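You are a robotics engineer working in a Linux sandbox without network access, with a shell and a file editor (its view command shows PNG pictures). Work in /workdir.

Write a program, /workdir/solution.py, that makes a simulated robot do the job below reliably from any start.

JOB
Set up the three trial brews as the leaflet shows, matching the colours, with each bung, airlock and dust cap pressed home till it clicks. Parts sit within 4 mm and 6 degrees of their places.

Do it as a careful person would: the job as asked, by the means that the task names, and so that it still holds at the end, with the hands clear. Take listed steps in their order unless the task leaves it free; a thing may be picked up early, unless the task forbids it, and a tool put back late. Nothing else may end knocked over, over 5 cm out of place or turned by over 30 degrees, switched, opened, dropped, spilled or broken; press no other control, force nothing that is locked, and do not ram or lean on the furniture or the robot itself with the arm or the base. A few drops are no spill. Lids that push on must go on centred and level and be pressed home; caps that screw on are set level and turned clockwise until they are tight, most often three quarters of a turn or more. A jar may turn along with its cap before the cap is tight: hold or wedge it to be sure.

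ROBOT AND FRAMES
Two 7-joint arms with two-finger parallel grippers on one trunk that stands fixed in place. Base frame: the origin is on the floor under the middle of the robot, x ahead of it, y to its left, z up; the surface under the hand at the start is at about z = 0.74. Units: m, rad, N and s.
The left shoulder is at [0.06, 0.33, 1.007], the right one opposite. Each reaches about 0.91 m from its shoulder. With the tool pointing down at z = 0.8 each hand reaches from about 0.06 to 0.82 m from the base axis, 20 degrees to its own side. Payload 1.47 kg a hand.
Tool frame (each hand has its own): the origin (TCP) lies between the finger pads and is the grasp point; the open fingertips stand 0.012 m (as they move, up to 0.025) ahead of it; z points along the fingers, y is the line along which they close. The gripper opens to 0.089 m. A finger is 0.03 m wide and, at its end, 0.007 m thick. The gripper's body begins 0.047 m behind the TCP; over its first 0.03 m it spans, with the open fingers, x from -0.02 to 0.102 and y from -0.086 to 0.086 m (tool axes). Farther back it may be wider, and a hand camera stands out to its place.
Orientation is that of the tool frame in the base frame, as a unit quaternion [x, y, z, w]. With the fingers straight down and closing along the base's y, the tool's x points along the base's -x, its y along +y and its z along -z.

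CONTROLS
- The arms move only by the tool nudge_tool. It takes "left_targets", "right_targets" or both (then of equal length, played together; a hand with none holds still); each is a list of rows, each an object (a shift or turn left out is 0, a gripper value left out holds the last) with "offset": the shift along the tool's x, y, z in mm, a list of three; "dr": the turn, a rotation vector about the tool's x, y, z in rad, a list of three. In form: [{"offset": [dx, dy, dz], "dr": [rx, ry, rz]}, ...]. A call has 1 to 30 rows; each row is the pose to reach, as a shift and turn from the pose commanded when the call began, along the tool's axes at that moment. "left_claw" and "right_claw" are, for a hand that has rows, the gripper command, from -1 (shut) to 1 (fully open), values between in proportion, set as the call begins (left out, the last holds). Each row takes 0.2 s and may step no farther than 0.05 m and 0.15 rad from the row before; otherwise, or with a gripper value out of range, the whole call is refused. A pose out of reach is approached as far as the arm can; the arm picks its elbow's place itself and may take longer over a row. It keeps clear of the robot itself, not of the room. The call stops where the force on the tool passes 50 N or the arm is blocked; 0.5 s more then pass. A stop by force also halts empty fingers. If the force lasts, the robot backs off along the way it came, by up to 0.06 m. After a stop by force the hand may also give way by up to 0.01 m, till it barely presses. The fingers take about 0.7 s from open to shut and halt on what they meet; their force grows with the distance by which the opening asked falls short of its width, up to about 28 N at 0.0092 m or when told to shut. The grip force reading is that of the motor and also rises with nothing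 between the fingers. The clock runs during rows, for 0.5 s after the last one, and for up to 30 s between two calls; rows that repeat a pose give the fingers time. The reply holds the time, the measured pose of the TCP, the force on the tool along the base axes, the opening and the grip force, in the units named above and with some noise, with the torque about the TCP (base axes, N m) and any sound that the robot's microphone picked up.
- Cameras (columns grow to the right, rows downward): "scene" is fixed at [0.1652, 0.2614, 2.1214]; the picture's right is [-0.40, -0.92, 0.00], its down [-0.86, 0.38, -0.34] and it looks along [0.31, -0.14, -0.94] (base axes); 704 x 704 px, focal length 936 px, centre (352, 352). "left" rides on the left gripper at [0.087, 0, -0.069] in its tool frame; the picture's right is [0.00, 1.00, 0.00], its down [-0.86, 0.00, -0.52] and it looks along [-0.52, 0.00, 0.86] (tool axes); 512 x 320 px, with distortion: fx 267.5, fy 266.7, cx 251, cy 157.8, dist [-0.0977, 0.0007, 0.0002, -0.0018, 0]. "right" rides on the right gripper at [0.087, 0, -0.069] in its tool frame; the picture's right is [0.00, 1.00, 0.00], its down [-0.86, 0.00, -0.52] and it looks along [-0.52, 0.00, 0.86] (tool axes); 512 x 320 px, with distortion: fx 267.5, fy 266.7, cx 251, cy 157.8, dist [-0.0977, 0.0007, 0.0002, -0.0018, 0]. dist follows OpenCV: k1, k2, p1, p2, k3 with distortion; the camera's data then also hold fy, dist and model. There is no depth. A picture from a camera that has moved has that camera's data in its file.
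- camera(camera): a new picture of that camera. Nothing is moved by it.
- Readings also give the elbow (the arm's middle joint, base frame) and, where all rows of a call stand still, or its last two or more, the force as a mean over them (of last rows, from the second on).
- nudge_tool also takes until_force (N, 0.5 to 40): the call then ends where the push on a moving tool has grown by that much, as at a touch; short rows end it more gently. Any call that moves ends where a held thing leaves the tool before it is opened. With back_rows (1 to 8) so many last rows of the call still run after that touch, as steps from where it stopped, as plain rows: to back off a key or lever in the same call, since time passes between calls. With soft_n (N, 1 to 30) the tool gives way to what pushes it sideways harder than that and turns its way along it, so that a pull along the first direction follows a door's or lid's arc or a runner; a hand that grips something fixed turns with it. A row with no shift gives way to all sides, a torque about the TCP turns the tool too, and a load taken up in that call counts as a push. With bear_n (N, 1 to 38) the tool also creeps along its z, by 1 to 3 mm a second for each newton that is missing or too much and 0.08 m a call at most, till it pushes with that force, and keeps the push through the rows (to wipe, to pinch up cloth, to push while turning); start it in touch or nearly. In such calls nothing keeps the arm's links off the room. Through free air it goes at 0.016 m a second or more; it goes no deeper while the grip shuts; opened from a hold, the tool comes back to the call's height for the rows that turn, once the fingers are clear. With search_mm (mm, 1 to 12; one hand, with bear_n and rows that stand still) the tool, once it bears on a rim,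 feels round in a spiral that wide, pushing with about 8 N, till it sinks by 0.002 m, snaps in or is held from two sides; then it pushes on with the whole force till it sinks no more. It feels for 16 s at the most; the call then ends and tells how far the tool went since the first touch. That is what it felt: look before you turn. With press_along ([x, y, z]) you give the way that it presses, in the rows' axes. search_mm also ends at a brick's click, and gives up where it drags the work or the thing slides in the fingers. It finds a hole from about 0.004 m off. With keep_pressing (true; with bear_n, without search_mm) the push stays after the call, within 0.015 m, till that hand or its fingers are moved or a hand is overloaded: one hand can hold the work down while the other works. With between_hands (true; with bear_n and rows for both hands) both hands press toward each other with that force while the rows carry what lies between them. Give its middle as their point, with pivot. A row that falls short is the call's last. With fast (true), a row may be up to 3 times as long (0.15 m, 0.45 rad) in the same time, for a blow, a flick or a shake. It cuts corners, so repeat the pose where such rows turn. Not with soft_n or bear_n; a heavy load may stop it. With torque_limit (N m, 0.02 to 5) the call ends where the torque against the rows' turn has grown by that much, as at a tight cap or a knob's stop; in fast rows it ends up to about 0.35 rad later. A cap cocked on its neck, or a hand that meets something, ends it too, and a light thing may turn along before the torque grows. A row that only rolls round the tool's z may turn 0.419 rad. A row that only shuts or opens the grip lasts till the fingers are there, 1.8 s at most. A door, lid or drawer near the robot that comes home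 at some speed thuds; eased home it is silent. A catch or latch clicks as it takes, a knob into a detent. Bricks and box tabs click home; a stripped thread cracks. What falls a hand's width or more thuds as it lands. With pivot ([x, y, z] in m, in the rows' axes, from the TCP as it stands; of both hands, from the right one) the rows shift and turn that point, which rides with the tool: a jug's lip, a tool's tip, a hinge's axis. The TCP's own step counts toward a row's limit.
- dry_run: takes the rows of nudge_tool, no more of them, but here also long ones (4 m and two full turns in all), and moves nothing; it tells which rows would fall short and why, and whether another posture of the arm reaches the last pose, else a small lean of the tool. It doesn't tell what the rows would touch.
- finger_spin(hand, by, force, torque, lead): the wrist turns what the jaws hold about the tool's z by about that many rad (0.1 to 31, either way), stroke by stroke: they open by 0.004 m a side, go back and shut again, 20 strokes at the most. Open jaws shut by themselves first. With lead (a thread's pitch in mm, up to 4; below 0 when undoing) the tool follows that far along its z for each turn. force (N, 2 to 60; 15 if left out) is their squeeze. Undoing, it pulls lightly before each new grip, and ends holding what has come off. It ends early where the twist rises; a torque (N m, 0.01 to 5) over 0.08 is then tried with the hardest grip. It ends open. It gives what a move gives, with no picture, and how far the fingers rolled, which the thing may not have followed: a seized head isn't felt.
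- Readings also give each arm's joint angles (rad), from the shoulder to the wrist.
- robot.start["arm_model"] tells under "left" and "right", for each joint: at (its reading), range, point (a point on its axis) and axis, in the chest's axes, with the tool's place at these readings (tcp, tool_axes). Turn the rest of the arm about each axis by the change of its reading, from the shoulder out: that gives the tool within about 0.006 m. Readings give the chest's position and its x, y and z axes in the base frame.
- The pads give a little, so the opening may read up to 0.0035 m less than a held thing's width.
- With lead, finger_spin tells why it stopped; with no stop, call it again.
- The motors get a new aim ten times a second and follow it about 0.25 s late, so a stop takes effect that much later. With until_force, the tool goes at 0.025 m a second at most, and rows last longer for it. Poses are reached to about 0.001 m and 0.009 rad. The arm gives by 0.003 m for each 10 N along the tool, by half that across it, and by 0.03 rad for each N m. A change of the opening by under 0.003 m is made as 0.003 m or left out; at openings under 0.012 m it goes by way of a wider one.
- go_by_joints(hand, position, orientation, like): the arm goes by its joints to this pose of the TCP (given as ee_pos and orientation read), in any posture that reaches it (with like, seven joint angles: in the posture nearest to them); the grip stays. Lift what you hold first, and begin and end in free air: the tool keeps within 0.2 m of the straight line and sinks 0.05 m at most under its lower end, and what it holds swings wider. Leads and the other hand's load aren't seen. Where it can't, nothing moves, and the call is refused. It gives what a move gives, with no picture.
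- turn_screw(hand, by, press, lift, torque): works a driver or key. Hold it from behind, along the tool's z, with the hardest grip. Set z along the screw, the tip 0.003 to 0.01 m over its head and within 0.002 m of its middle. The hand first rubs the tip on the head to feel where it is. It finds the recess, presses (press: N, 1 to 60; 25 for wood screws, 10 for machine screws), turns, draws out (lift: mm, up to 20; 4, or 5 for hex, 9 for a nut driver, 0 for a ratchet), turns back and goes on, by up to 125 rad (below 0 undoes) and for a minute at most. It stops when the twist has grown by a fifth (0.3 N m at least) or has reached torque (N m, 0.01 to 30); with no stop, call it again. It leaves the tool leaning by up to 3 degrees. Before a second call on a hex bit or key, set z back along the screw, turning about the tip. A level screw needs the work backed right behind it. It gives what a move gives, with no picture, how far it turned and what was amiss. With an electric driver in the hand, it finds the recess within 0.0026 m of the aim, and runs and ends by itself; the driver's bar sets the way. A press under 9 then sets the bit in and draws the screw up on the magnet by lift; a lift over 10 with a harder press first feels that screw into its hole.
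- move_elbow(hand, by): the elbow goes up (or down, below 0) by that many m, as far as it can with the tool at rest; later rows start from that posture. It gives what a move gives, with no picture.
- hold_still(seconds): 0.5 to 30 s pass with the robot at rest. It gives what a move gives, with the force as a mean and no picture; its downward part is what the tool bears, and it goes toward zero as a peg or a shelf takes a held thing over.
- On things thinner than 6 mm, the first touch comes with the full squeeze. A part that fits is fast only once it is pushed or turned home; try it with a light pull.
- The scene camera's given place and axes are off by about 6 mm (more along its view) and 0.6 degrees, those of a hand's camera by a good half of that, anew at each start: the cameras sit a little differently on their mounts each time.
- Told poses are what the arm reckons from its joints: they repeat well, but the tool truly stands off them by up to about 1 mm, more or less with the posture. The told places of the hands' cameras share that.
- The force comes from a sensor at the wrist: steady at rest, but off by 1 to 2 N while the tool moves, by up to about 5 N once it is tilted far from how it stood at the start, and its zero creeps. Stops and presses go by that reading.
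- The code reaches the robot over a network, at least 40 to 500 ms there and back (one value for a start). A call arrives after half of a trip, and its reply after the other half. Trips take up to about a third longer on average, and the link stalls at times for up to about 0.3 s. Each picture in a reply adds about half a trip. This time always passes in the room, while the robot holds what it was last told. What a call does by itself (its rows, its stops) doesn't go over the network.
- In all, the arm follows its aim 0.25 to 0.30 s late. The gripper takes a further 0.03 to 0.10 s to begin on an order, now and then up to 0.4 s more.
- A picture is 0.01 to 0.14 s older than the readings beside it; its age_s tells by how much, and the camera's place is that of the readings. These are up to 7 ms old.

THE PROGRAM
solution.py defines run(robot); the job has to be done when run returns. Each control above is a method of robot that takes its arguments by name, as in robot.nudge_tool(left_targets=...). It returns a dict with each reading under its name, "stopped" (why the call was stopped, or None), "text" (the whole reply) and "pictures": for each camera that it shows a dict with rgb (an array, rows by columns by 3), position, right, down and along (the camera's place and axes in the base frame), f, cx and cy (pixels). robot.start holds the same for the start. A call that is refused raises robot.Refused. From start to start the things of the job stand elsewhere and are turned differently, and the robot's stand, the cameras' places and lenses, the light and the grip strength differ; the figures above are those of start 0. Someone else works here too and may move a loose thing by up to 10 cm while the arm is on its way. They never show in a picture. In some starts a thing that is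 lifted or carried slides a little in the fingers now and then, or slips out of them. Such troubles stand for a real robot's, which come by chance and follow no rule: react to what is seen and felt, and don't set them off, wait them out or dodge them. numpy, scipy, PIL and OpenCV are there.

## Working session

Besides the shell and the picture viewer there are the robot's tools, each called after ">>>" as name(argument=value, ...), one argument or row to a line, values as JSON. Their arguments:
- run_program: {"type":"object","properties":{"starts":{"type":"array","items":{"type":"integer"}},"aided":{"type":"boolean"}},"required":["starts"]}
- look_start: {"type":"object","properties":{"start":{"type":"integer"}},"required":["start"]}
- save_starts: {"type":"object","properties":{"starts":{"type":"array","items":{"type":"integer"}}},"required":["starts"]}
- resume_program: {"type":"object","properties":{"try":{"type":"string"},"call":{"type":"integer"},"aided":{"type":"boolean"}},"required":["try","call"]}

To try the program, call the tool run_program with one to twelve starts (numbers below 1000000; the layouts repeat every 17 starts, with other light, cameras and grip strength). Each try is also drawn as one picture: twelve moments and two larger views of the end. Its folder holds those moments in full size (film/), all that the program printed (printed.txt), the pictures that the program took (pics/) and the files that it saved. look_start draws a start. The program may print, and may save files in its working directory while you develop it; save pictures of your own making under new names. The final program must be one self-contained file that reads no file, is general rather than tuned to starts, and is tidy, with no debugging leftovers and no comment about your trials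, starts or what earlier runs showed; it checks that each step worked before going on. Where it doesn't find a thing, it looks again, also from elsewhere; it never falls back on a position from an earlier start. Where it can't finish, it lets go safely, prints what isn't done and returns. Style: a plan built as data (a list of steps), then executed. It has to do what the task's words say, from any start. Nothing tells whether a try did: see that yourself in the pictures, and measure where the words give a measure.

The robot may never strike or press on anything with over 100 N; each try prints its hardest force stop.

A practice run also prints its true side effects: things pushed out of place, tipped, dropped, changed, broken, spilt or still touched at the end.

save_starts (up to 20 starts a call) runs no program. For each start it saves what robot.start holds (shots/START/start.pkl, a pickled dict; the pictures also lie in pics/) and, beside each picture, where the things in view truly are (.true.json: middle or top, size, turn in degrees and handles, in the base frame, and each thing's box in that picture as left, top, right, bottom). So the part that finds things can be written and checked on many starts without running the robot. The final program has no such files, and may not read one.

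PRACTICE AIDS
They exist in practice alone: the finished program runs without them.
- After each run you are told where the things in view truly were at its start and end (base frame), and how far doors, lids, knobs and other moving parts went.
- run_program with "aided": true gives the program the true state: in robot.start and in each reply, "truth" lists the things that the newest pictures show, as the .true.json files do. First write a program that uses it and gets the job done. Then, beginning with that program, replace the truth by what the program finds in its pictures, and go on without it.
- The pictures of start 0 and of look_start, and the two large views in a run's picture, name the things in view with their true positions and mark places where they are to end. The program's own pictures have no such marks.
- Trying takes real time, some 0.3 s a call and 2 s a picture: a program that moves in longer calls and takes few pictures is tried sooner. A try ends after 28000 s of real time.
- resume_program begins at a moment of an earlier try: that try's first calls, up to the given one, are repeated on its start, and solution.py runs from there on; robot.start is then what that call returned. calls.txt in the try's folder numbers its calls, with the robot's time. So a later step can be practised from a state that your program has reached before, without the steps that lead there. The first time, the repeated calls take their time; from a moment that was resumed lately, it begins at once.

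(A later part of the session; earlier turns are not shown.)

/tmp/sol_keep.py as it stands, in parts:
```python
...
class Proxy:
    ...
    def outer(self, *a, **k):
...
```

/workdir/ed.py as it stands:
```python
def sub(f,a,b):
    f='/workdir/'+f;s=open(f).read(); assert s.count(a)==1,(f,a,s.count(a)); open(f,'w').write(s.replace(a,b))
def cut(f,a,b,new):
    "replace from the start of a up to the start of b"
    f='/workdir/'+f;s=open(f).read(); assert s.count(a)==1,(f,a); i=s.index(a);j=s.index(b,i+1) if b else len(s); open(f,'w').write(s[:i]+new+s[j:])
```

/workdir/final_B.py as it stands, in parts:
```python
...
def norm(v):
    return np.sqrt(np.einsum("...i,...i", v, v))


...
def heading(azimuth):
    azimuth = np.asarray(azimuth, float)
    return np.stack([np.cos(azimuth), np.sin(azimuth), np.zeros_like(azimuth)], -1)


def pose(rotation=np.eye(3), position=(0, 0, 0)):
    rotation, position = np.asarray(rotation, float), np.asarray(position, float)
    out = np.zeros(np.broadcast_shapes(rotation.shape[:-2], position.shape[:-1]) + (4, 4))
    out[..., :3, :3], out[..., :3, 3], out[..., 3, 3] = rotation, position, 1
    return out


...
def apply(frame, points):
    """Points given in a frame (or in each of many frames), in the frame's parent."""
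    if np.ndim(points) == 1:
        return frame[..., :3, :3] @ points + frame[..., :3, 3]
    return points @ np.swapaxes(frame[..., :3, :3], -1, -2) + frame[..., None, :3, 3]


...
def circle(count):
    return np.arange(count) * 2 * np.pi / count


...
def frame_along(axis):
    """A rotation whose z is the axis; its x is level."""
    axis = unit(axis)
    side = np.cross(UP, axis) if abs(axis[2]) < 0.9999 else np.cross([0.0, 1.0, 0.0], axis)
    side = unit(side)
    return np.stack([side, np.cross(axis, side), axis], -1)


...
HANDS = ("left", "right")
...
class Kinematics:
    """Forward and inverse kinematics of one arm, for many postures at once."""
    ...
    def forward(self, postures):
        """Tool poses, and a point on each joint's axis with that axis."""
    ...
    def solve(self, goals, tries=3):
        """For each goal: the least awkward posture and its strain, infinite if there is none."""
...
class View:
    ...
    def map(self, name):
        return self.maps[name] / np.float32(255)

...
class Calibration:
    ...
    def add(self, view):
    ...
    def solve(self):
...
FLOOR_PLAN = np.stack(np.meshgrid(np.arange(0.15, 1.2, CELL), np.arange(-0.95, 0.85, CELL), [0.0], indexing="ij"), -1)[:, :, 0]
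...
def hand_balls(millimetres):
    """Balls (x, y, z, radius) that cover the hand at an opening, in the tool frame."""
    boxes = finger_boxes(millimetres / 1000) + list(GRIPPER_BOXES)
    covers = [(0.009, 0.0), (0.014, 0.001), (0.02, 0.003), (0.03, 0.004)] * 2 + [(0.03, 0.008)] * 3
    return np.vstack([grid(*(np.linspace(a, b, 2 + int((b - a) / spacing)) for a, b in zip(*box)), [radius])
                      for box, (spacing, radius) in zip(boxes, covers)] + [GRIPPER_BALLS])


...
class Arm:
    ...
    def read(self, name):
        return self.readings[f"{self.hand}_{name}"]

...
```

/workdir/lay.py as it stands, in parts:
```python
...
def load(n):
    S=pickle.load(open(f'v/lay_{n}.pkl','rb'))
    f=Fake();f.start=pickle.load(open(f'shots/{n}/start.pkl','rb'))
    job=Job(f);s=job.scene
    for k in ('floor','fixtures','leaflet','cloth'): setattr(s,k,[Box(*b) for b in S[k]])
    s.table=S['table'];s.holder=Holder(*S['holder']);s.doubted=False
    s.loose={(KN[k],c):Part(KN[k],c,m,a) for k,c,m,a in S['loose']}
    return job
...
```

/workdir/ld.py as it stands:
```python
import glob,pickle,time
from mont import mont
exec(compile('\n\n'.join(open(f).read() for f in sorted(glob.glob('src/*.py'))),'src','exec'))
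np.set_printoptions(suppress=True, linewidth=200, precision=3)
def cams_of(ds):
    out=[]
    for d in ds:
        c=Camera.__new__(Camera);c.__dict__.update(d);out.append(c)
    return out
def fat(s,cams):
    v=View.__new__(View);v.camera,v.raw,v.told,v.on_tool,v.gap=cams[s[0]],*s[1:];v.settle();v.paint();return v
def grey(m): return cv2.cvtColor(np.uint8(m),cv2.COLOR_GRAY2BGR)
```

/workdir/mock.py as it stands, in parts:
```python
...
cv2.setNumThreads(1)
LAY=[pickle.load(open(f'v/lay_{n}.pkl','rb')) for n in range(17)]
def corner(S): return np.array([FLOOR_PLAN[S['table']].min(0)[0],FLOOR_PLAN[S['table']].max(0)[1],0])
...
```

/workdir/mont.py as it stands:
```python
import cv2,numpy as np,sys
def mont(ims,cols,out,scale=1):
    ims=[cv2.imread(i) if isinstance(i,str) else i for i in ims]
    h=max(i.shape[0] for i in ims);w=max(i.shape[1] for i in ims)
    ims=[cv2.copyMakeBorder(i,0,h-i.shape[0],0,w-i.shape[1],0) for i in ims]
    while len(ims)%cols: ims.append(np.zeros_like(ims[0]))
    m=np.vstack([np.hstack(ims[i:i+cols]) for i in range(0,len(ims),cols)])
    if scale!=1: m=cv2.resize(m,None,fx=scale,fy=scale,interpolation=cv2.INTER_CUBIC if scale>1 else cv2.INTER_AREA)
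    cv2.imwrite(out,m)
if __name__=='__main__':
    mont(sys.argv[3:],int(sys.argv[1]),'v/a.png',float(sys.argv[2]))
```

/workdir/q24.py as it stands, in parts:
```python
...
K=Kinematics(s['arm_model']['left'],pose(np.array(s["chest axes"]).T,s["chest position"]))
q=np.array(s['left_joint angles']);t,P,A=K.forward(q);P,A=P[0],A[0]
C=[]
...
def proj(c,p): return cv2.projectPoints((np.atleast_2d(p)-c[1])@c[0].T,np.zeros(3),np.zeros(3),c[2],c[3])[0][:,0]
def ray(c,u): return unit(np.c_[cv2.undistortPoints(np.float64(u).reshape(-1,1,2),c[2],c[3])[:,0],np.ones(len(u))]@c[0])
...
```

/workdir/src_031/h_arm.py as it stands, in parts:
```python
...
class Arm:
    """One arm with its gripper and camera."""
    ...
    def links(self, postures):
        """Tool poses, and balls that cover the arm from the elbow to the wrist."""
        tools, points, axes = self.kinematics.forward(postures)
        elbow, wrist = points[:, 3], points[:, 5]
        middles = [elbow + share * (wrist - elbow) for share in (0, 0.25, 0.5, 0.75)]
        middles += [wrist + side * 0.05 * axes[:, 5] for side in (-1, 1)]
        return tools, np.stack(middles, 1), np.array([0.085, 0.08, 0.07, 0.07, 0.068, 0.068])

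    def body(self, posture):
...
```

View /workdir/v/a.png

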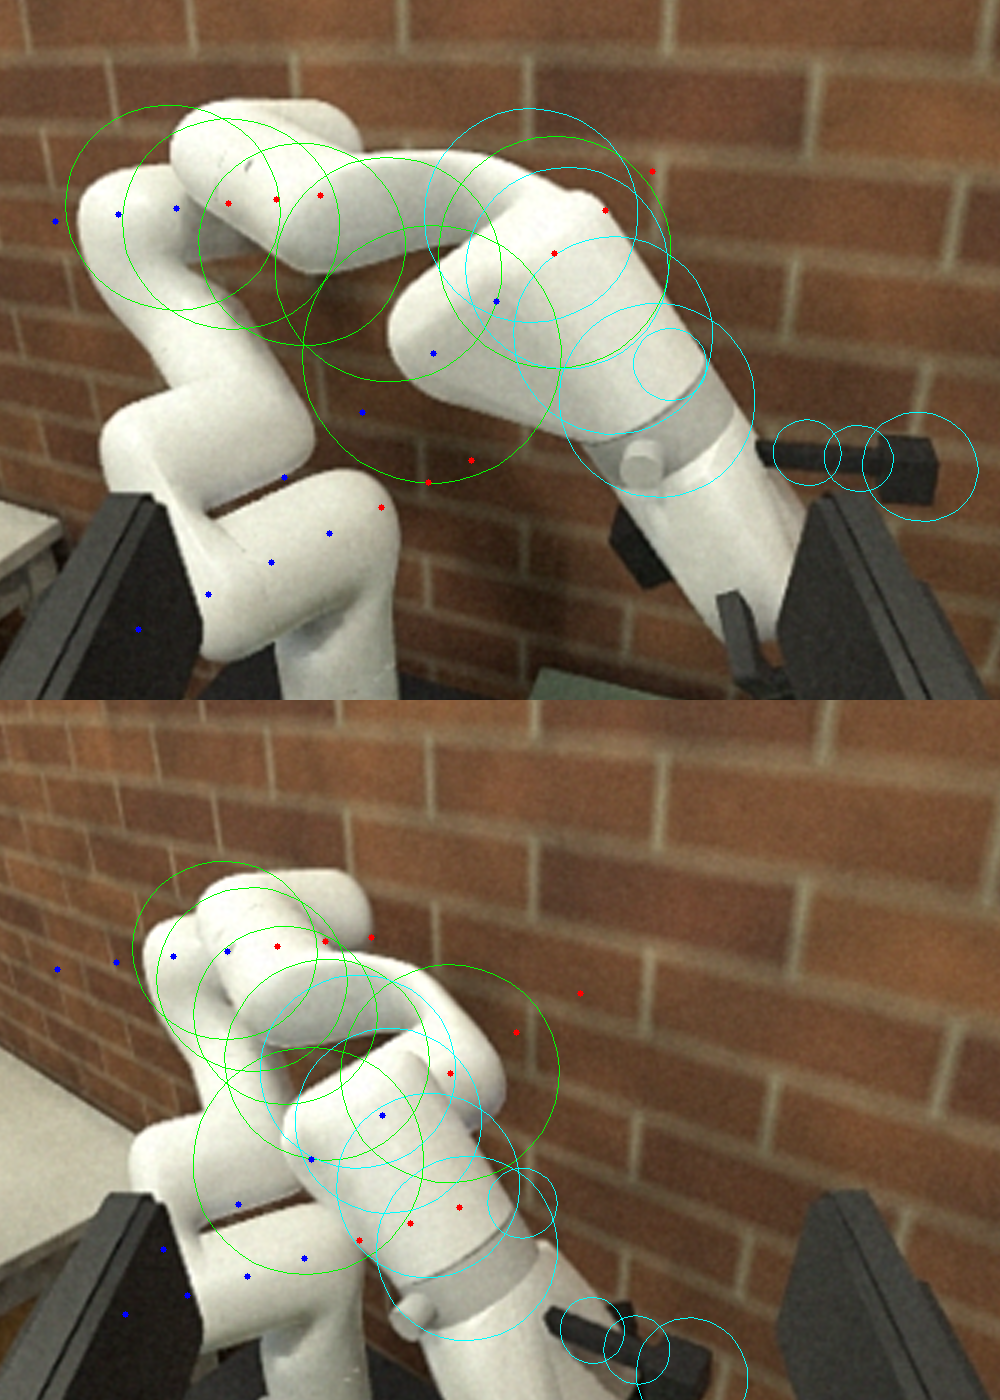

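```bash
cd /workdir && cat > q26.py <<'E'
__name__='x'
exec(open('q24.py').read())
def tri(us):
    M=np.zeros((3,3));b=np.zeros(3)
    for i,u in us:
        d=ray(C[i],np.array([(np.array(u)+(250,150))/3-.5]))[0];N=np.eye(3)-np.outer(d,d);M+=N;b+=N@C[i][1]
    return np.linalg.solve(M,b)
for name,us in (('tube end',((0,(326,136)),(2,(338,205)))),('tube start',((0,(215,145)),(2,(240,218)))),('l5 corner',((0,(315,220)),(2,(285,300))))):
    p=tri(us);print(name,p,'from wrist: a5',(p-P[5])@A[4],'a4',(p-P[5])@A[3],'a6',(p-P[5])@A[5],'n',(p-P[5])@np.cross(A[3],A[4]))
print('elbow',(P[3]-P[5])@A[4],(P[3]-P[5])@np.cross(A[3],A[4]))
def new(P,A):
    e,w=P[3],P[5]
    return [(e-0.035*A[3],0.062),(e+0.075*A[3],0.055),(w+0.31*A[4]+0.08*A[3],0.055),(w+0.29*A[4],0.056),(w+0.22*A[4],0.056),(w+0.15*A[4],0.056),(w+0.11*A[4]+0.06*A[5],0.056),(w+0.05*A[5],0.068),(w-0.05*A[5],0.068)]
def draw(c,P,A,S):
    im=cv2.resize(c[4],None,fx=S,fy=S,interpolation=cv2.INTER_CUBIC)
    for m,r in new(P,A):
        f=frame_along(m-c[1]);d=norm(m-c[1]);rr=r*d/np.sqrt(d*d-r*r)
        u=proj(c,m+rr*heading(circle(40))@f.T);cv2.polylines(im,[np.int32((u+.5)*S)],True,(0,200,0),1)
    return im
ims=[draw(c,P,A,3)[180:680,280:980] for c in (C[0],C[2])]
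import glob
cand=[]
for f in sorted(glob.glob('shots/*/start.pkl')):
    st=pickle.load(open(f,'rb'));j=st['pictures']['scene']
    c=(np.array([j['right'],j['down'],j['along']]),np.array(j['position']),np.array([[j['f'],0,j['cx']],[0,j['f'],j['cy']],[0,0,1.]]),np.zeros(5),np.ascontiguousarray(j['rgb'][...,::-1]))
    for h in HANDS:
        K=Kinematics(st['arm_model'][h],pose(np.array(st["chest axes"]).T,st["chest position"]));_,p,a=K.forward(np.array(st[h+'_joint angles']))
        u=proj(c,p[0][[3,5]]);cand.append((np.abs(u-352).max(),f,h,c,p[0],a[0],u.mean(0)))
cand.sort(key=lambda x:x[0]);print([(round(x[0]),x[1],x[2]) for x in cand[:4]])
for _,f,h,c,p,a,u in cand[:4]:
    im=draw(c,p,a,1.3);ims.append(cv2.getRectSubPix(im,(700,500),tuple(map(float,u*1.3))))
mont(ims,2,'v/a.png',1)
E
python3 q26.py
```

```text
tube end [0.011 0.447 1.288] from wrist: a5 0.24673155849023892 a4 0.06700680610563346 a6 0.06599500872319106 n 0.014504958117629295
tube start [-0.043  0.383  1.285] from wrist: a5 0.2723644188988828 a4 -0.011021415762801117 a6 -0.010417161662549785 n -0.0014230246520326206
l5 corner [0.064 0.342 1.249] from wrist: a5 0.152539560809601 a4 -0.009527863986153289 a6 -0.013557009150616294 n -0.01096371765206786
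elbow 0.34248879457827197 -0.07746925565811906
[(247, 'shots/11/start.pkl', 'right'), (281, 'shots/15/start.pkl', 'right'), (352, 'shots/12/start.pkl', 'left'), (417, 'shots/15/start.pkl', 'left')]
```

View /workdir/v/a.png

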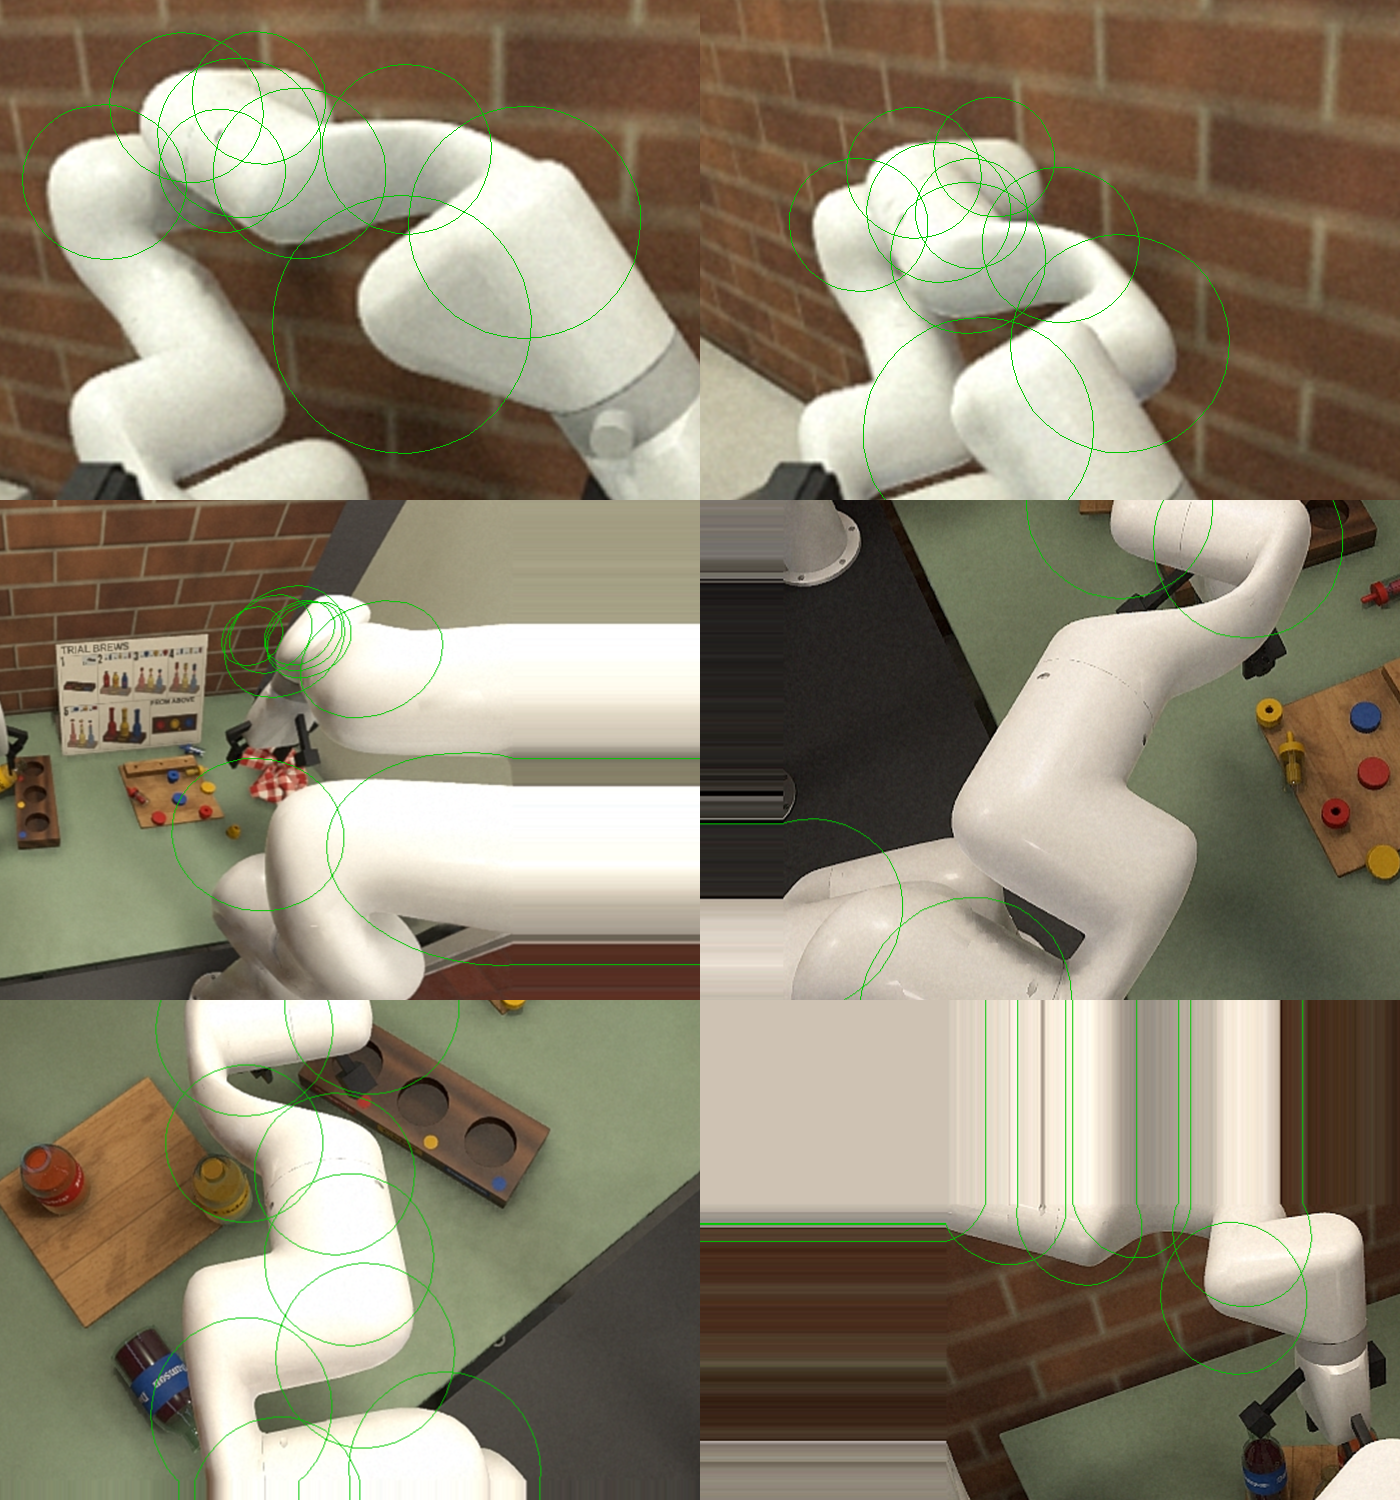

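```bash
cd /workdir && python3 - <<'E'
exec(open('ld.py').read())
import glob
seen=set()
for f in sorted(glob.glob('shots/*/start.pkl')):
    st=pickle.load(open(f,'rb'))
    for h in HANDS:
        K=Kinematics(st['arm_model'][h],pose(np.array(st["chest axes"]).T,st["chest position"]));t,p,a=K.forward(np.array([0,0,0,1.6,0,1.5,0.]))
        key=(h,str(np.round(a[0]).astype(int).tolist()),str(np.round(p[0][[3,5]],2).tolist()))
        if key not in seen: seen.add(key);print(f,*key)
E
```

```text
shots/0/start.pkl left [[0, 0, -1], [0, 1, 0], [0, 0, -1], [0, 1, 0], [-1, 0, 0], [0, 1, 0], [0, 0, 1]] [[0.11, 0.33, 1.3], [0.46, 0.33, 1.37]]
shots/0/start.pkl right [[0, 0, 1], [0, 1, 0], [0, 0, 1], [0, 1, 0], [1, 0, 0], [0, 1, 0], [0, 0, -1]] [[0.11, -0.33, 1.3], [0.46, -0.33, 1.37]]
```

```bash
cd /workdir && python3 - <<'E'
from ed import *
sub('src/h_arm.py','''        """Tool poses, and balls that cover the arm from the elbow to the wrist."""
        tools, points, axes = self.kinematics.forward(postures)
        elbow, wrist = points[:, 3], points[:, 5]
        middles = [elbow + share * (wrist - elbow) for share in (0, 0.25, 0.5, 0.75)]
        middles += [wrist + side * 0.05 * axes[:, 5] for side in (-1, 1)]
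        return tools, np.stack(middles, 1), np.array([0.085, 0.08, 0.07, 0.07, 0.068, 0.068])
''','''        """Tool poses, and balls that cover the arm from the elbow to the wrist. The two arms are mirror images."""
        tools, points, axes = self.kinematics.forward(postures)
        elbow, wrist = points[:, 3], points[:, 5]
        outward, back, across = np.swapaxes(axes[:, 3:6], 0, 1) * np.sign(self.kinematics.shoulder[1])
        balls = ((elbow, 0.085), (elbow + 0.075 * outward, 0.062), (wrist + 0.265 * back + 0.07 * outward, 0.06),
                 (wrist + 0.265 * back, 0.06), (wrist + 0.2 * back, 0.06), ((elbow + wrist) / 2, 0.07),
                 (wrist + 0.1 * back + 0.03 * across, 0.065), (wrist - 0.05 * across, 0.068), (wrist + 0.05 * across, 0.068))
        return tools, np.stack([middle for middle, _ in balls], 1), np.array([radius for _, radius in balls])
''')
s=open('q26.py').read()
s=s.replace("def new(P,A):","def new(K,q):\n    arm=Arm.__new__(Arm);arm.kinematics=K;_,m,r=arm.links(q);return list(zip(m[0],r))\ndef old(P,A):").replace("def draw(c,P,A,S)","def draw(c,K,q,S)").replace("in new(P,A)","in new(K,q)").replace("draw(c,P,A,3)","draw(c,K,q,3)").replace("c,p[0],a[0],u.mean(0)","c,K,np.array(st[h+'_joint angles']),u.mean(0)").replace("in cand[:4]:\n    im","in cand[1:3]:\n    im")
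open('q26.py','w').write(s)
E
python3 q26.py | tail -1
```

```text
[(247, 'shots/11/start.pkl', 'right'), (281, 'shots/15/start.pkl', 'right'), (352, 'shots/12/start.pkl', 'left'), (417, 'shots/15/start.pkl', 'left')]
```

View /workdir/v/a.png

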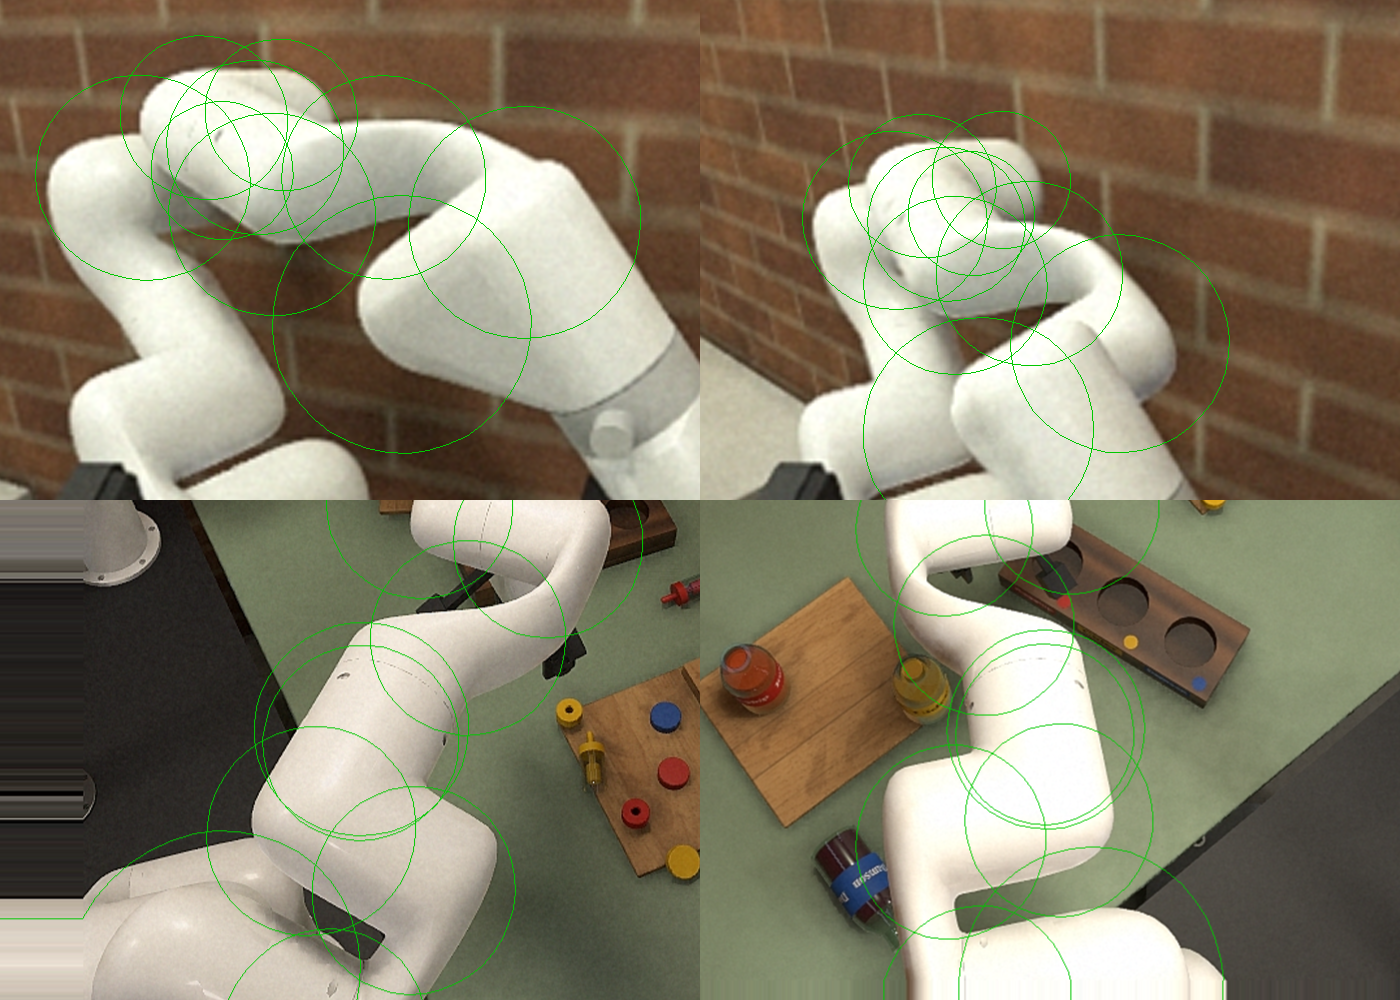

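```bash
cd /workdir && python3 - <<'E'
from ed import *
sub('src/h_arm.py','''(wrist + 0.265 * back, 0.06), (wrist + 0.2 * back, 0.06), ((elbow + wrist) / 2, 0.07),
                 (wrist + 0.1 * back + 0.03 * across, 0.065), (wrist - 0.05 * across, 0.068), (wrist + 0.05 * across, 0.068))''','''(wrist + 0.265 * back, 0.06), (wrist + 0.18 * back, 0.065), (wrist + 0.1 * back + 0.03 * across, 0.065),
                 (wrist - 0.05 * across, 0.068), (wrist + 0.05 * across, 0.068))''')
E
cat > q27.py <<'E'
exec(open('ld.py').read())
import glob
L=[pickle.load(open(f'v/lay_{n}.pkl','rb')) for n in range(17)]
E=np.array([np.r_[FLOOR_PLAN[l['table']].min(0)[:2],FLOOR_PLAN[l['table']].max(0)[:2]] for l in L]);print(E.T.round(2))
out=[]
for f in sorted(glob.glob('runs/02[6-9]*/rec.pkl')+glob.glob('runs/03*/rec.pkl')):
    lay=int(f.split('start')[1].split('/')[0])%17
    h=open(f,'rb');st=pickle.load(h);R=[st]
    while True:
        try: nm,k,r=pickle.load(h)
        except Exception: break
        if not isinstance(r,str) and 'left_joint angles' in r: R.append(r)
    row=[lay]
    for hand,sg,wall in (('left',1,E[lay,3]+0.03),('right',-1,-E[lay,1]+0.03)):
        arm=Arm.__new__(Arm);arm.kinematics=Kinematics(st['arm_model'][hand],pose(np.array(st["chest axes"]).T,st["chest position"]))
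        q=np.array([r[hand+'_joint angles'] for r in R]);qq=np.linspace(q[:-1],q[1:],8).swapaxes(0,1).reshape(-1,7)
        _,m,rad=arm.links(qq);y=(sg*m[...,1]+rad).max(1)
        row+=[y[:8*32].max(),wall-y.max()]
    out.append(row)
out=np.array(out);print('first survey max y',out[:,1].max(),out[:,3].max());print(out[np.argsort(out[:,2])][:8].round(3));print(out[:,4].min())
E
python3 q27.py
```

```text
[[ 0.29  0.28  0.29  0.33  0.19  0.19  0.24  0.19  0.28  0.29  0.23  0.18  0.18  0.24  0.29  0.19  0.23]
 [-0.7  -0.65 -0.74 -0.79 -0.65 -0.84 -0.7  -0.7  -0.7  -0.8  -0.85 -0.83 -0.7  -0.65 -0.65 -0.75 -0.65]
 [ 1.04  1.07  1.07  1.11  0.97  0.97  1.02  0.97  1.07  1.07  1.02  0.97  0.97  1.02  1.07  0.98  1.01]
 [ 0.67  0.72  0.62  0.57  0.72  0.52  0.67  0.67  0.67  0.57  0.52  0.52  0.67  0.72  0.72  0.62  0.72]]Traceback (most recent call last):
  File "/workdir/q27.py", line 15, in <module>
    arm=Arm.__new__(Arm);arm.kinematics=Kinematics(st['arm_model'][hand],pose(np.array(st["chest axes"]).T,st["chest position"]))
                                                   ~~^^^^^^^^^^^^^
TypeError: tuple indices must be integers or slices, not str
```

```bash
cd /workdir && grep -n "pickle" dev_tail.py | head; python3 - <<'E'
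s=open('/workdir/q27.py').read().replace("st=pickle.load(h);R=[st]","st=pickle.load(h);st=[x for x in st if isinstance(x,dict) and 'arm_model' in x][0];R=[st]")
open('/workdir/q27.py','w').write(s)
E
python3 q27.py | tail -12
```

```text
4:import time, pickle, sys, traceback, os, functools
40:        if s.rec: pickle.dump((name, kw, r), s.rec); s.rec.flush()
 [ 1.04  1.07  1.07  1.11  0.97  0.97  1.02  0.97  1.07  1.07  1.02  0.97  0.97  1.02  1.07  0.98  1.01]
 [ 0.67  0.72  0.62  0.57  0.72  0.52  0.67  0.67  0.67  0.57  0.52  0.52  0.67  0.72  0.72  0.62  0.72]]
first survey max y 0.6550753459082532 0.6949425391369246
[[11.     0.58  -0.03   0.621  0.13 ]
 [10.     0.58  -0.03   0.629  0.06 ]
 [11.     0.58  -0.03   0.58   0.177]
 [11.     0.579 -0.029  0.578  0.178]
 [11.     0.579 -0.029  0.593  0.125]
 [ 5.     0.579 -0.029  0.637  0.069]
 [10.     0.579 -0.029  0.578  0.157]
 [12.     0.582  0.014  0.604  0.117]]
0.01435147346272414
```

```bash
cd /workdir && cat > q28.py <<'E'
exec(open('ld.py').read())
import glob
f=glob.glob('runs/033_start5111/rec.pkl')[0]
h=open(f,'rb');st=pickle.load(h);st=[x for x in st if isinstance(x,dict) and 'arm_model' in x][0];R=[st]
while True:
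    try: nm,k,r=pickle.load(h)
    except Exception: break
    if not isinstance(r,str) and 'left_joint angles' in r: R.append(r)
arm=Arm.__new__(Arm);arm.kinematics=Kinematics(st['arm_model']['left'],pose(np.array(st["chest axes"]).T,st["chest position"]))
last=None
for i,r in enumerate(R[:36]):
    q=np.array(r['left_joint angles'])
    if last is not None and norm(q-last)<0.01: continue
    last=q;t,m,rad=arm.links(q);hb=hand_balls(89)
    print(i,q.round(2),(m[0,:,1]+rad).round(3),'hand',(apply(t[0],hb[:,:3])[:,1]+hb[:,3]).max().round(3))
E
python3 q28.py
```

```text
0 [ 0.44  0.2   0.31  1.66 -0.06  1.3  -2.38] [0.354 0.386 0.318 0.267 0.215 0.184 0.063 0.135] hand 0.07
2 [ 0.24 -0.32  0.15  1.95 -0.04  1.51 -1.16] [0.417 0.464 0.423 0.358 0.331 0.328 0.22  0.312] hand 0.25
3 [ 0.1  -0.84 -0.05  2.25 -0.04  1.73  0.05] [0.435 0.487 0.479 0.409 0.409 0.435 0.352 0.452] hand 0.421
18 [ 0.76 -0.34  0.11  2.36 -0.93  1.14  1.8 ] [0.445 0.471 0.386 0.341 0.289 0.238 0.165 0.177] hand 0.194
20 [ 0.01 -0.34  0.09  2.39 -1.5   0.08  1.57] [0.411 0.462 0.444 0.375 0.374 0.368 0.364 0.364] hand 0.313
21 [-0.73 -0.33  0.07  2.43 -2.07 -0.97  1.34] [0.382 0.418 0.477 0.422 0.473 0.513 0.579 0.568] hand 0.499
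23 [-0.24 -0.26  0.01  2.37 -1.17 -0.29  0.86] [0.409 0.459 0.476 0.408 0.43  0.461 0.445 0.494] hand 0.417
24 [ 0.17 -0.19  0.    2.29 -0.31  0.36  0.43] [0.415 0.466 0.44  0.372 0.364 0.379 0.294 0.385] hand 0.331
26 [-0.14  0.21 -0.01  1.46  0.09  1.45 -1.2 ] [0.431 0.482 0.487 0.418 0.435 0.477 0.416 0.514] hand 0.467
28 [-0.01  0.44 -0.06  1.14 -0.05  1.52  0.99] [0.42  0.472 0.468 0.399 0.409 0.444 0.374 0.474] hand 0.481
30 [ 0.11 -0.84 -0.05  2.24 -0.04  1.73  0.06] [0.437 0.489 0.481 0.411 0.411 0.436 0.352 0.452] hand 0.421
```

```bash
cd /workdir && grep -n "def clearance" -A16 src/b_kinds.py && grep -n "class Part" -A75 src/b_kinds.py
```

```text
216:def clearance(things, points, radii=0.0, enough=0.06):
217-    """For each row of balls: how far they all stay from the things, up to a distance that is enough."""
218-    flat, radii = points.reshape(-1, 3), np.broadcast_to(radii, points.shape[:-1]).ravel()
219-    least, reach = np.full(len(flat), enough), radii + enough
220-    below, above = (flat - reach[:, None]).T.copy(), (flat + reach[:, None]).T.copy()
221-    for thing in things:
222-        low, high = thing.bounds()
223-        near = np.flatnonzero((below[2] < high[2]) & (below[1] < high[1]) & (above[1] > low[1])
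224-                              & (below[0] < high[0]) & (above[0] > low[0]))
225-        if len(near):
226-            least[near] = np.minimum(least[near], thing.distance(flat[near]) - radii[near])
227-    return least.reshape(points.shape[:-1]).min(-1)
228-
229-
98:class Part:
99-    kind: Kind
100-    colour: str
101-    middle: np.ndarray
102-    axis: np.ndarray        # from the foot to the top
103-
104-    @classmethod
105-    def standing(cls, kind, colour, foot, axis=UP):
106-        return cls(kind, colour, foot + axis * kind.height / 2, axis)
107-
108-    @property
109-    def foot(self):
110-        return self.middle - self.axis * self.kind.height / 2
111-
112-    @property
113-    def top(self):
114-        return self.middle + self.axis * self.kind.height / 2
115-
116-    @property
117-    def frame(self):
118-        return pose(frame_along(self.axis), self.foot)
119-
120-    @property
121-    def lean(self):
122-        return angle_between(self.axis, UP)
123-
124-    @property
125-    def lowest(self):
126-        return min(self.foot[2] + end * self.axis[2] - radius * np.sin(self.lean)
127-                   for *ends, radius in self.kind.solid for end in ends)
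128-
129-    @property
130-    def highest(self):
131-        return max(self.foot[2] + end * self.axis[2] + radius * np.sin(self.lean)
132-                   for *ends, radius in self.kind.solid for end in ends)
133-
134-    @property
135-    def shade(self):
136-        """The name of the colour map in which it shows."""
137-        return f"{self.colour} {self.kind.name}" if self.kind.liquid else self.colour
138-
139-    def moved(self, frame):
140-        return Part(self.kind, self.colour, apply(frame, self.middle), frame[:3, :3] @ self.axis)
141-
142-    def balls(self):
143-        """Balls along its axis that roughly fill it."""
144-        steps = [(height, radius) for low, high, radius in self.kind.solid
145-                 for height in np.linspace(low, high, 2 + int((high - low) / radius))]
146-        heights, radii = np.array(steps).T
147-        return self.foot + heights[:, None] * self.axis, radii
148-
149-    def hull(self):
150-        """Points round its sides."""
151-        middles, radii = self.balls()
152-        return (middles + radii[:, None] * (heading(circle(3)) @ self.frame[:3, :3].T)[np.arange(len(radii)) % 3])
153-
154-    def bounds(self):
155-        ends = np.array([self.foot, self.top])
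156-        return ends.min(0) - self.kind.radius, ends.max(0) + self.kind.radius
157-
158-    def distance(self, points):
159-        along = (points - self.foot) @ self.axis
160-        return distance_to(self.kind.solid, along, norm(points - self.foot - along[..., None] * self.axis))
161-
162-    def __str__(self):
163-        return f"{self.colour} {self.kind.name}"
164-
165-
166-@dataclass(eq=False)
167-class Box:
168-    frame: np.ndarray       # at its middle
169-    half: np.ndarray
170-
171-    @classmethod
172-    def between(cls, low, high, frame=np.eye(4)):
173-        low, high = np.array(low, float), np.array(high, float)
```

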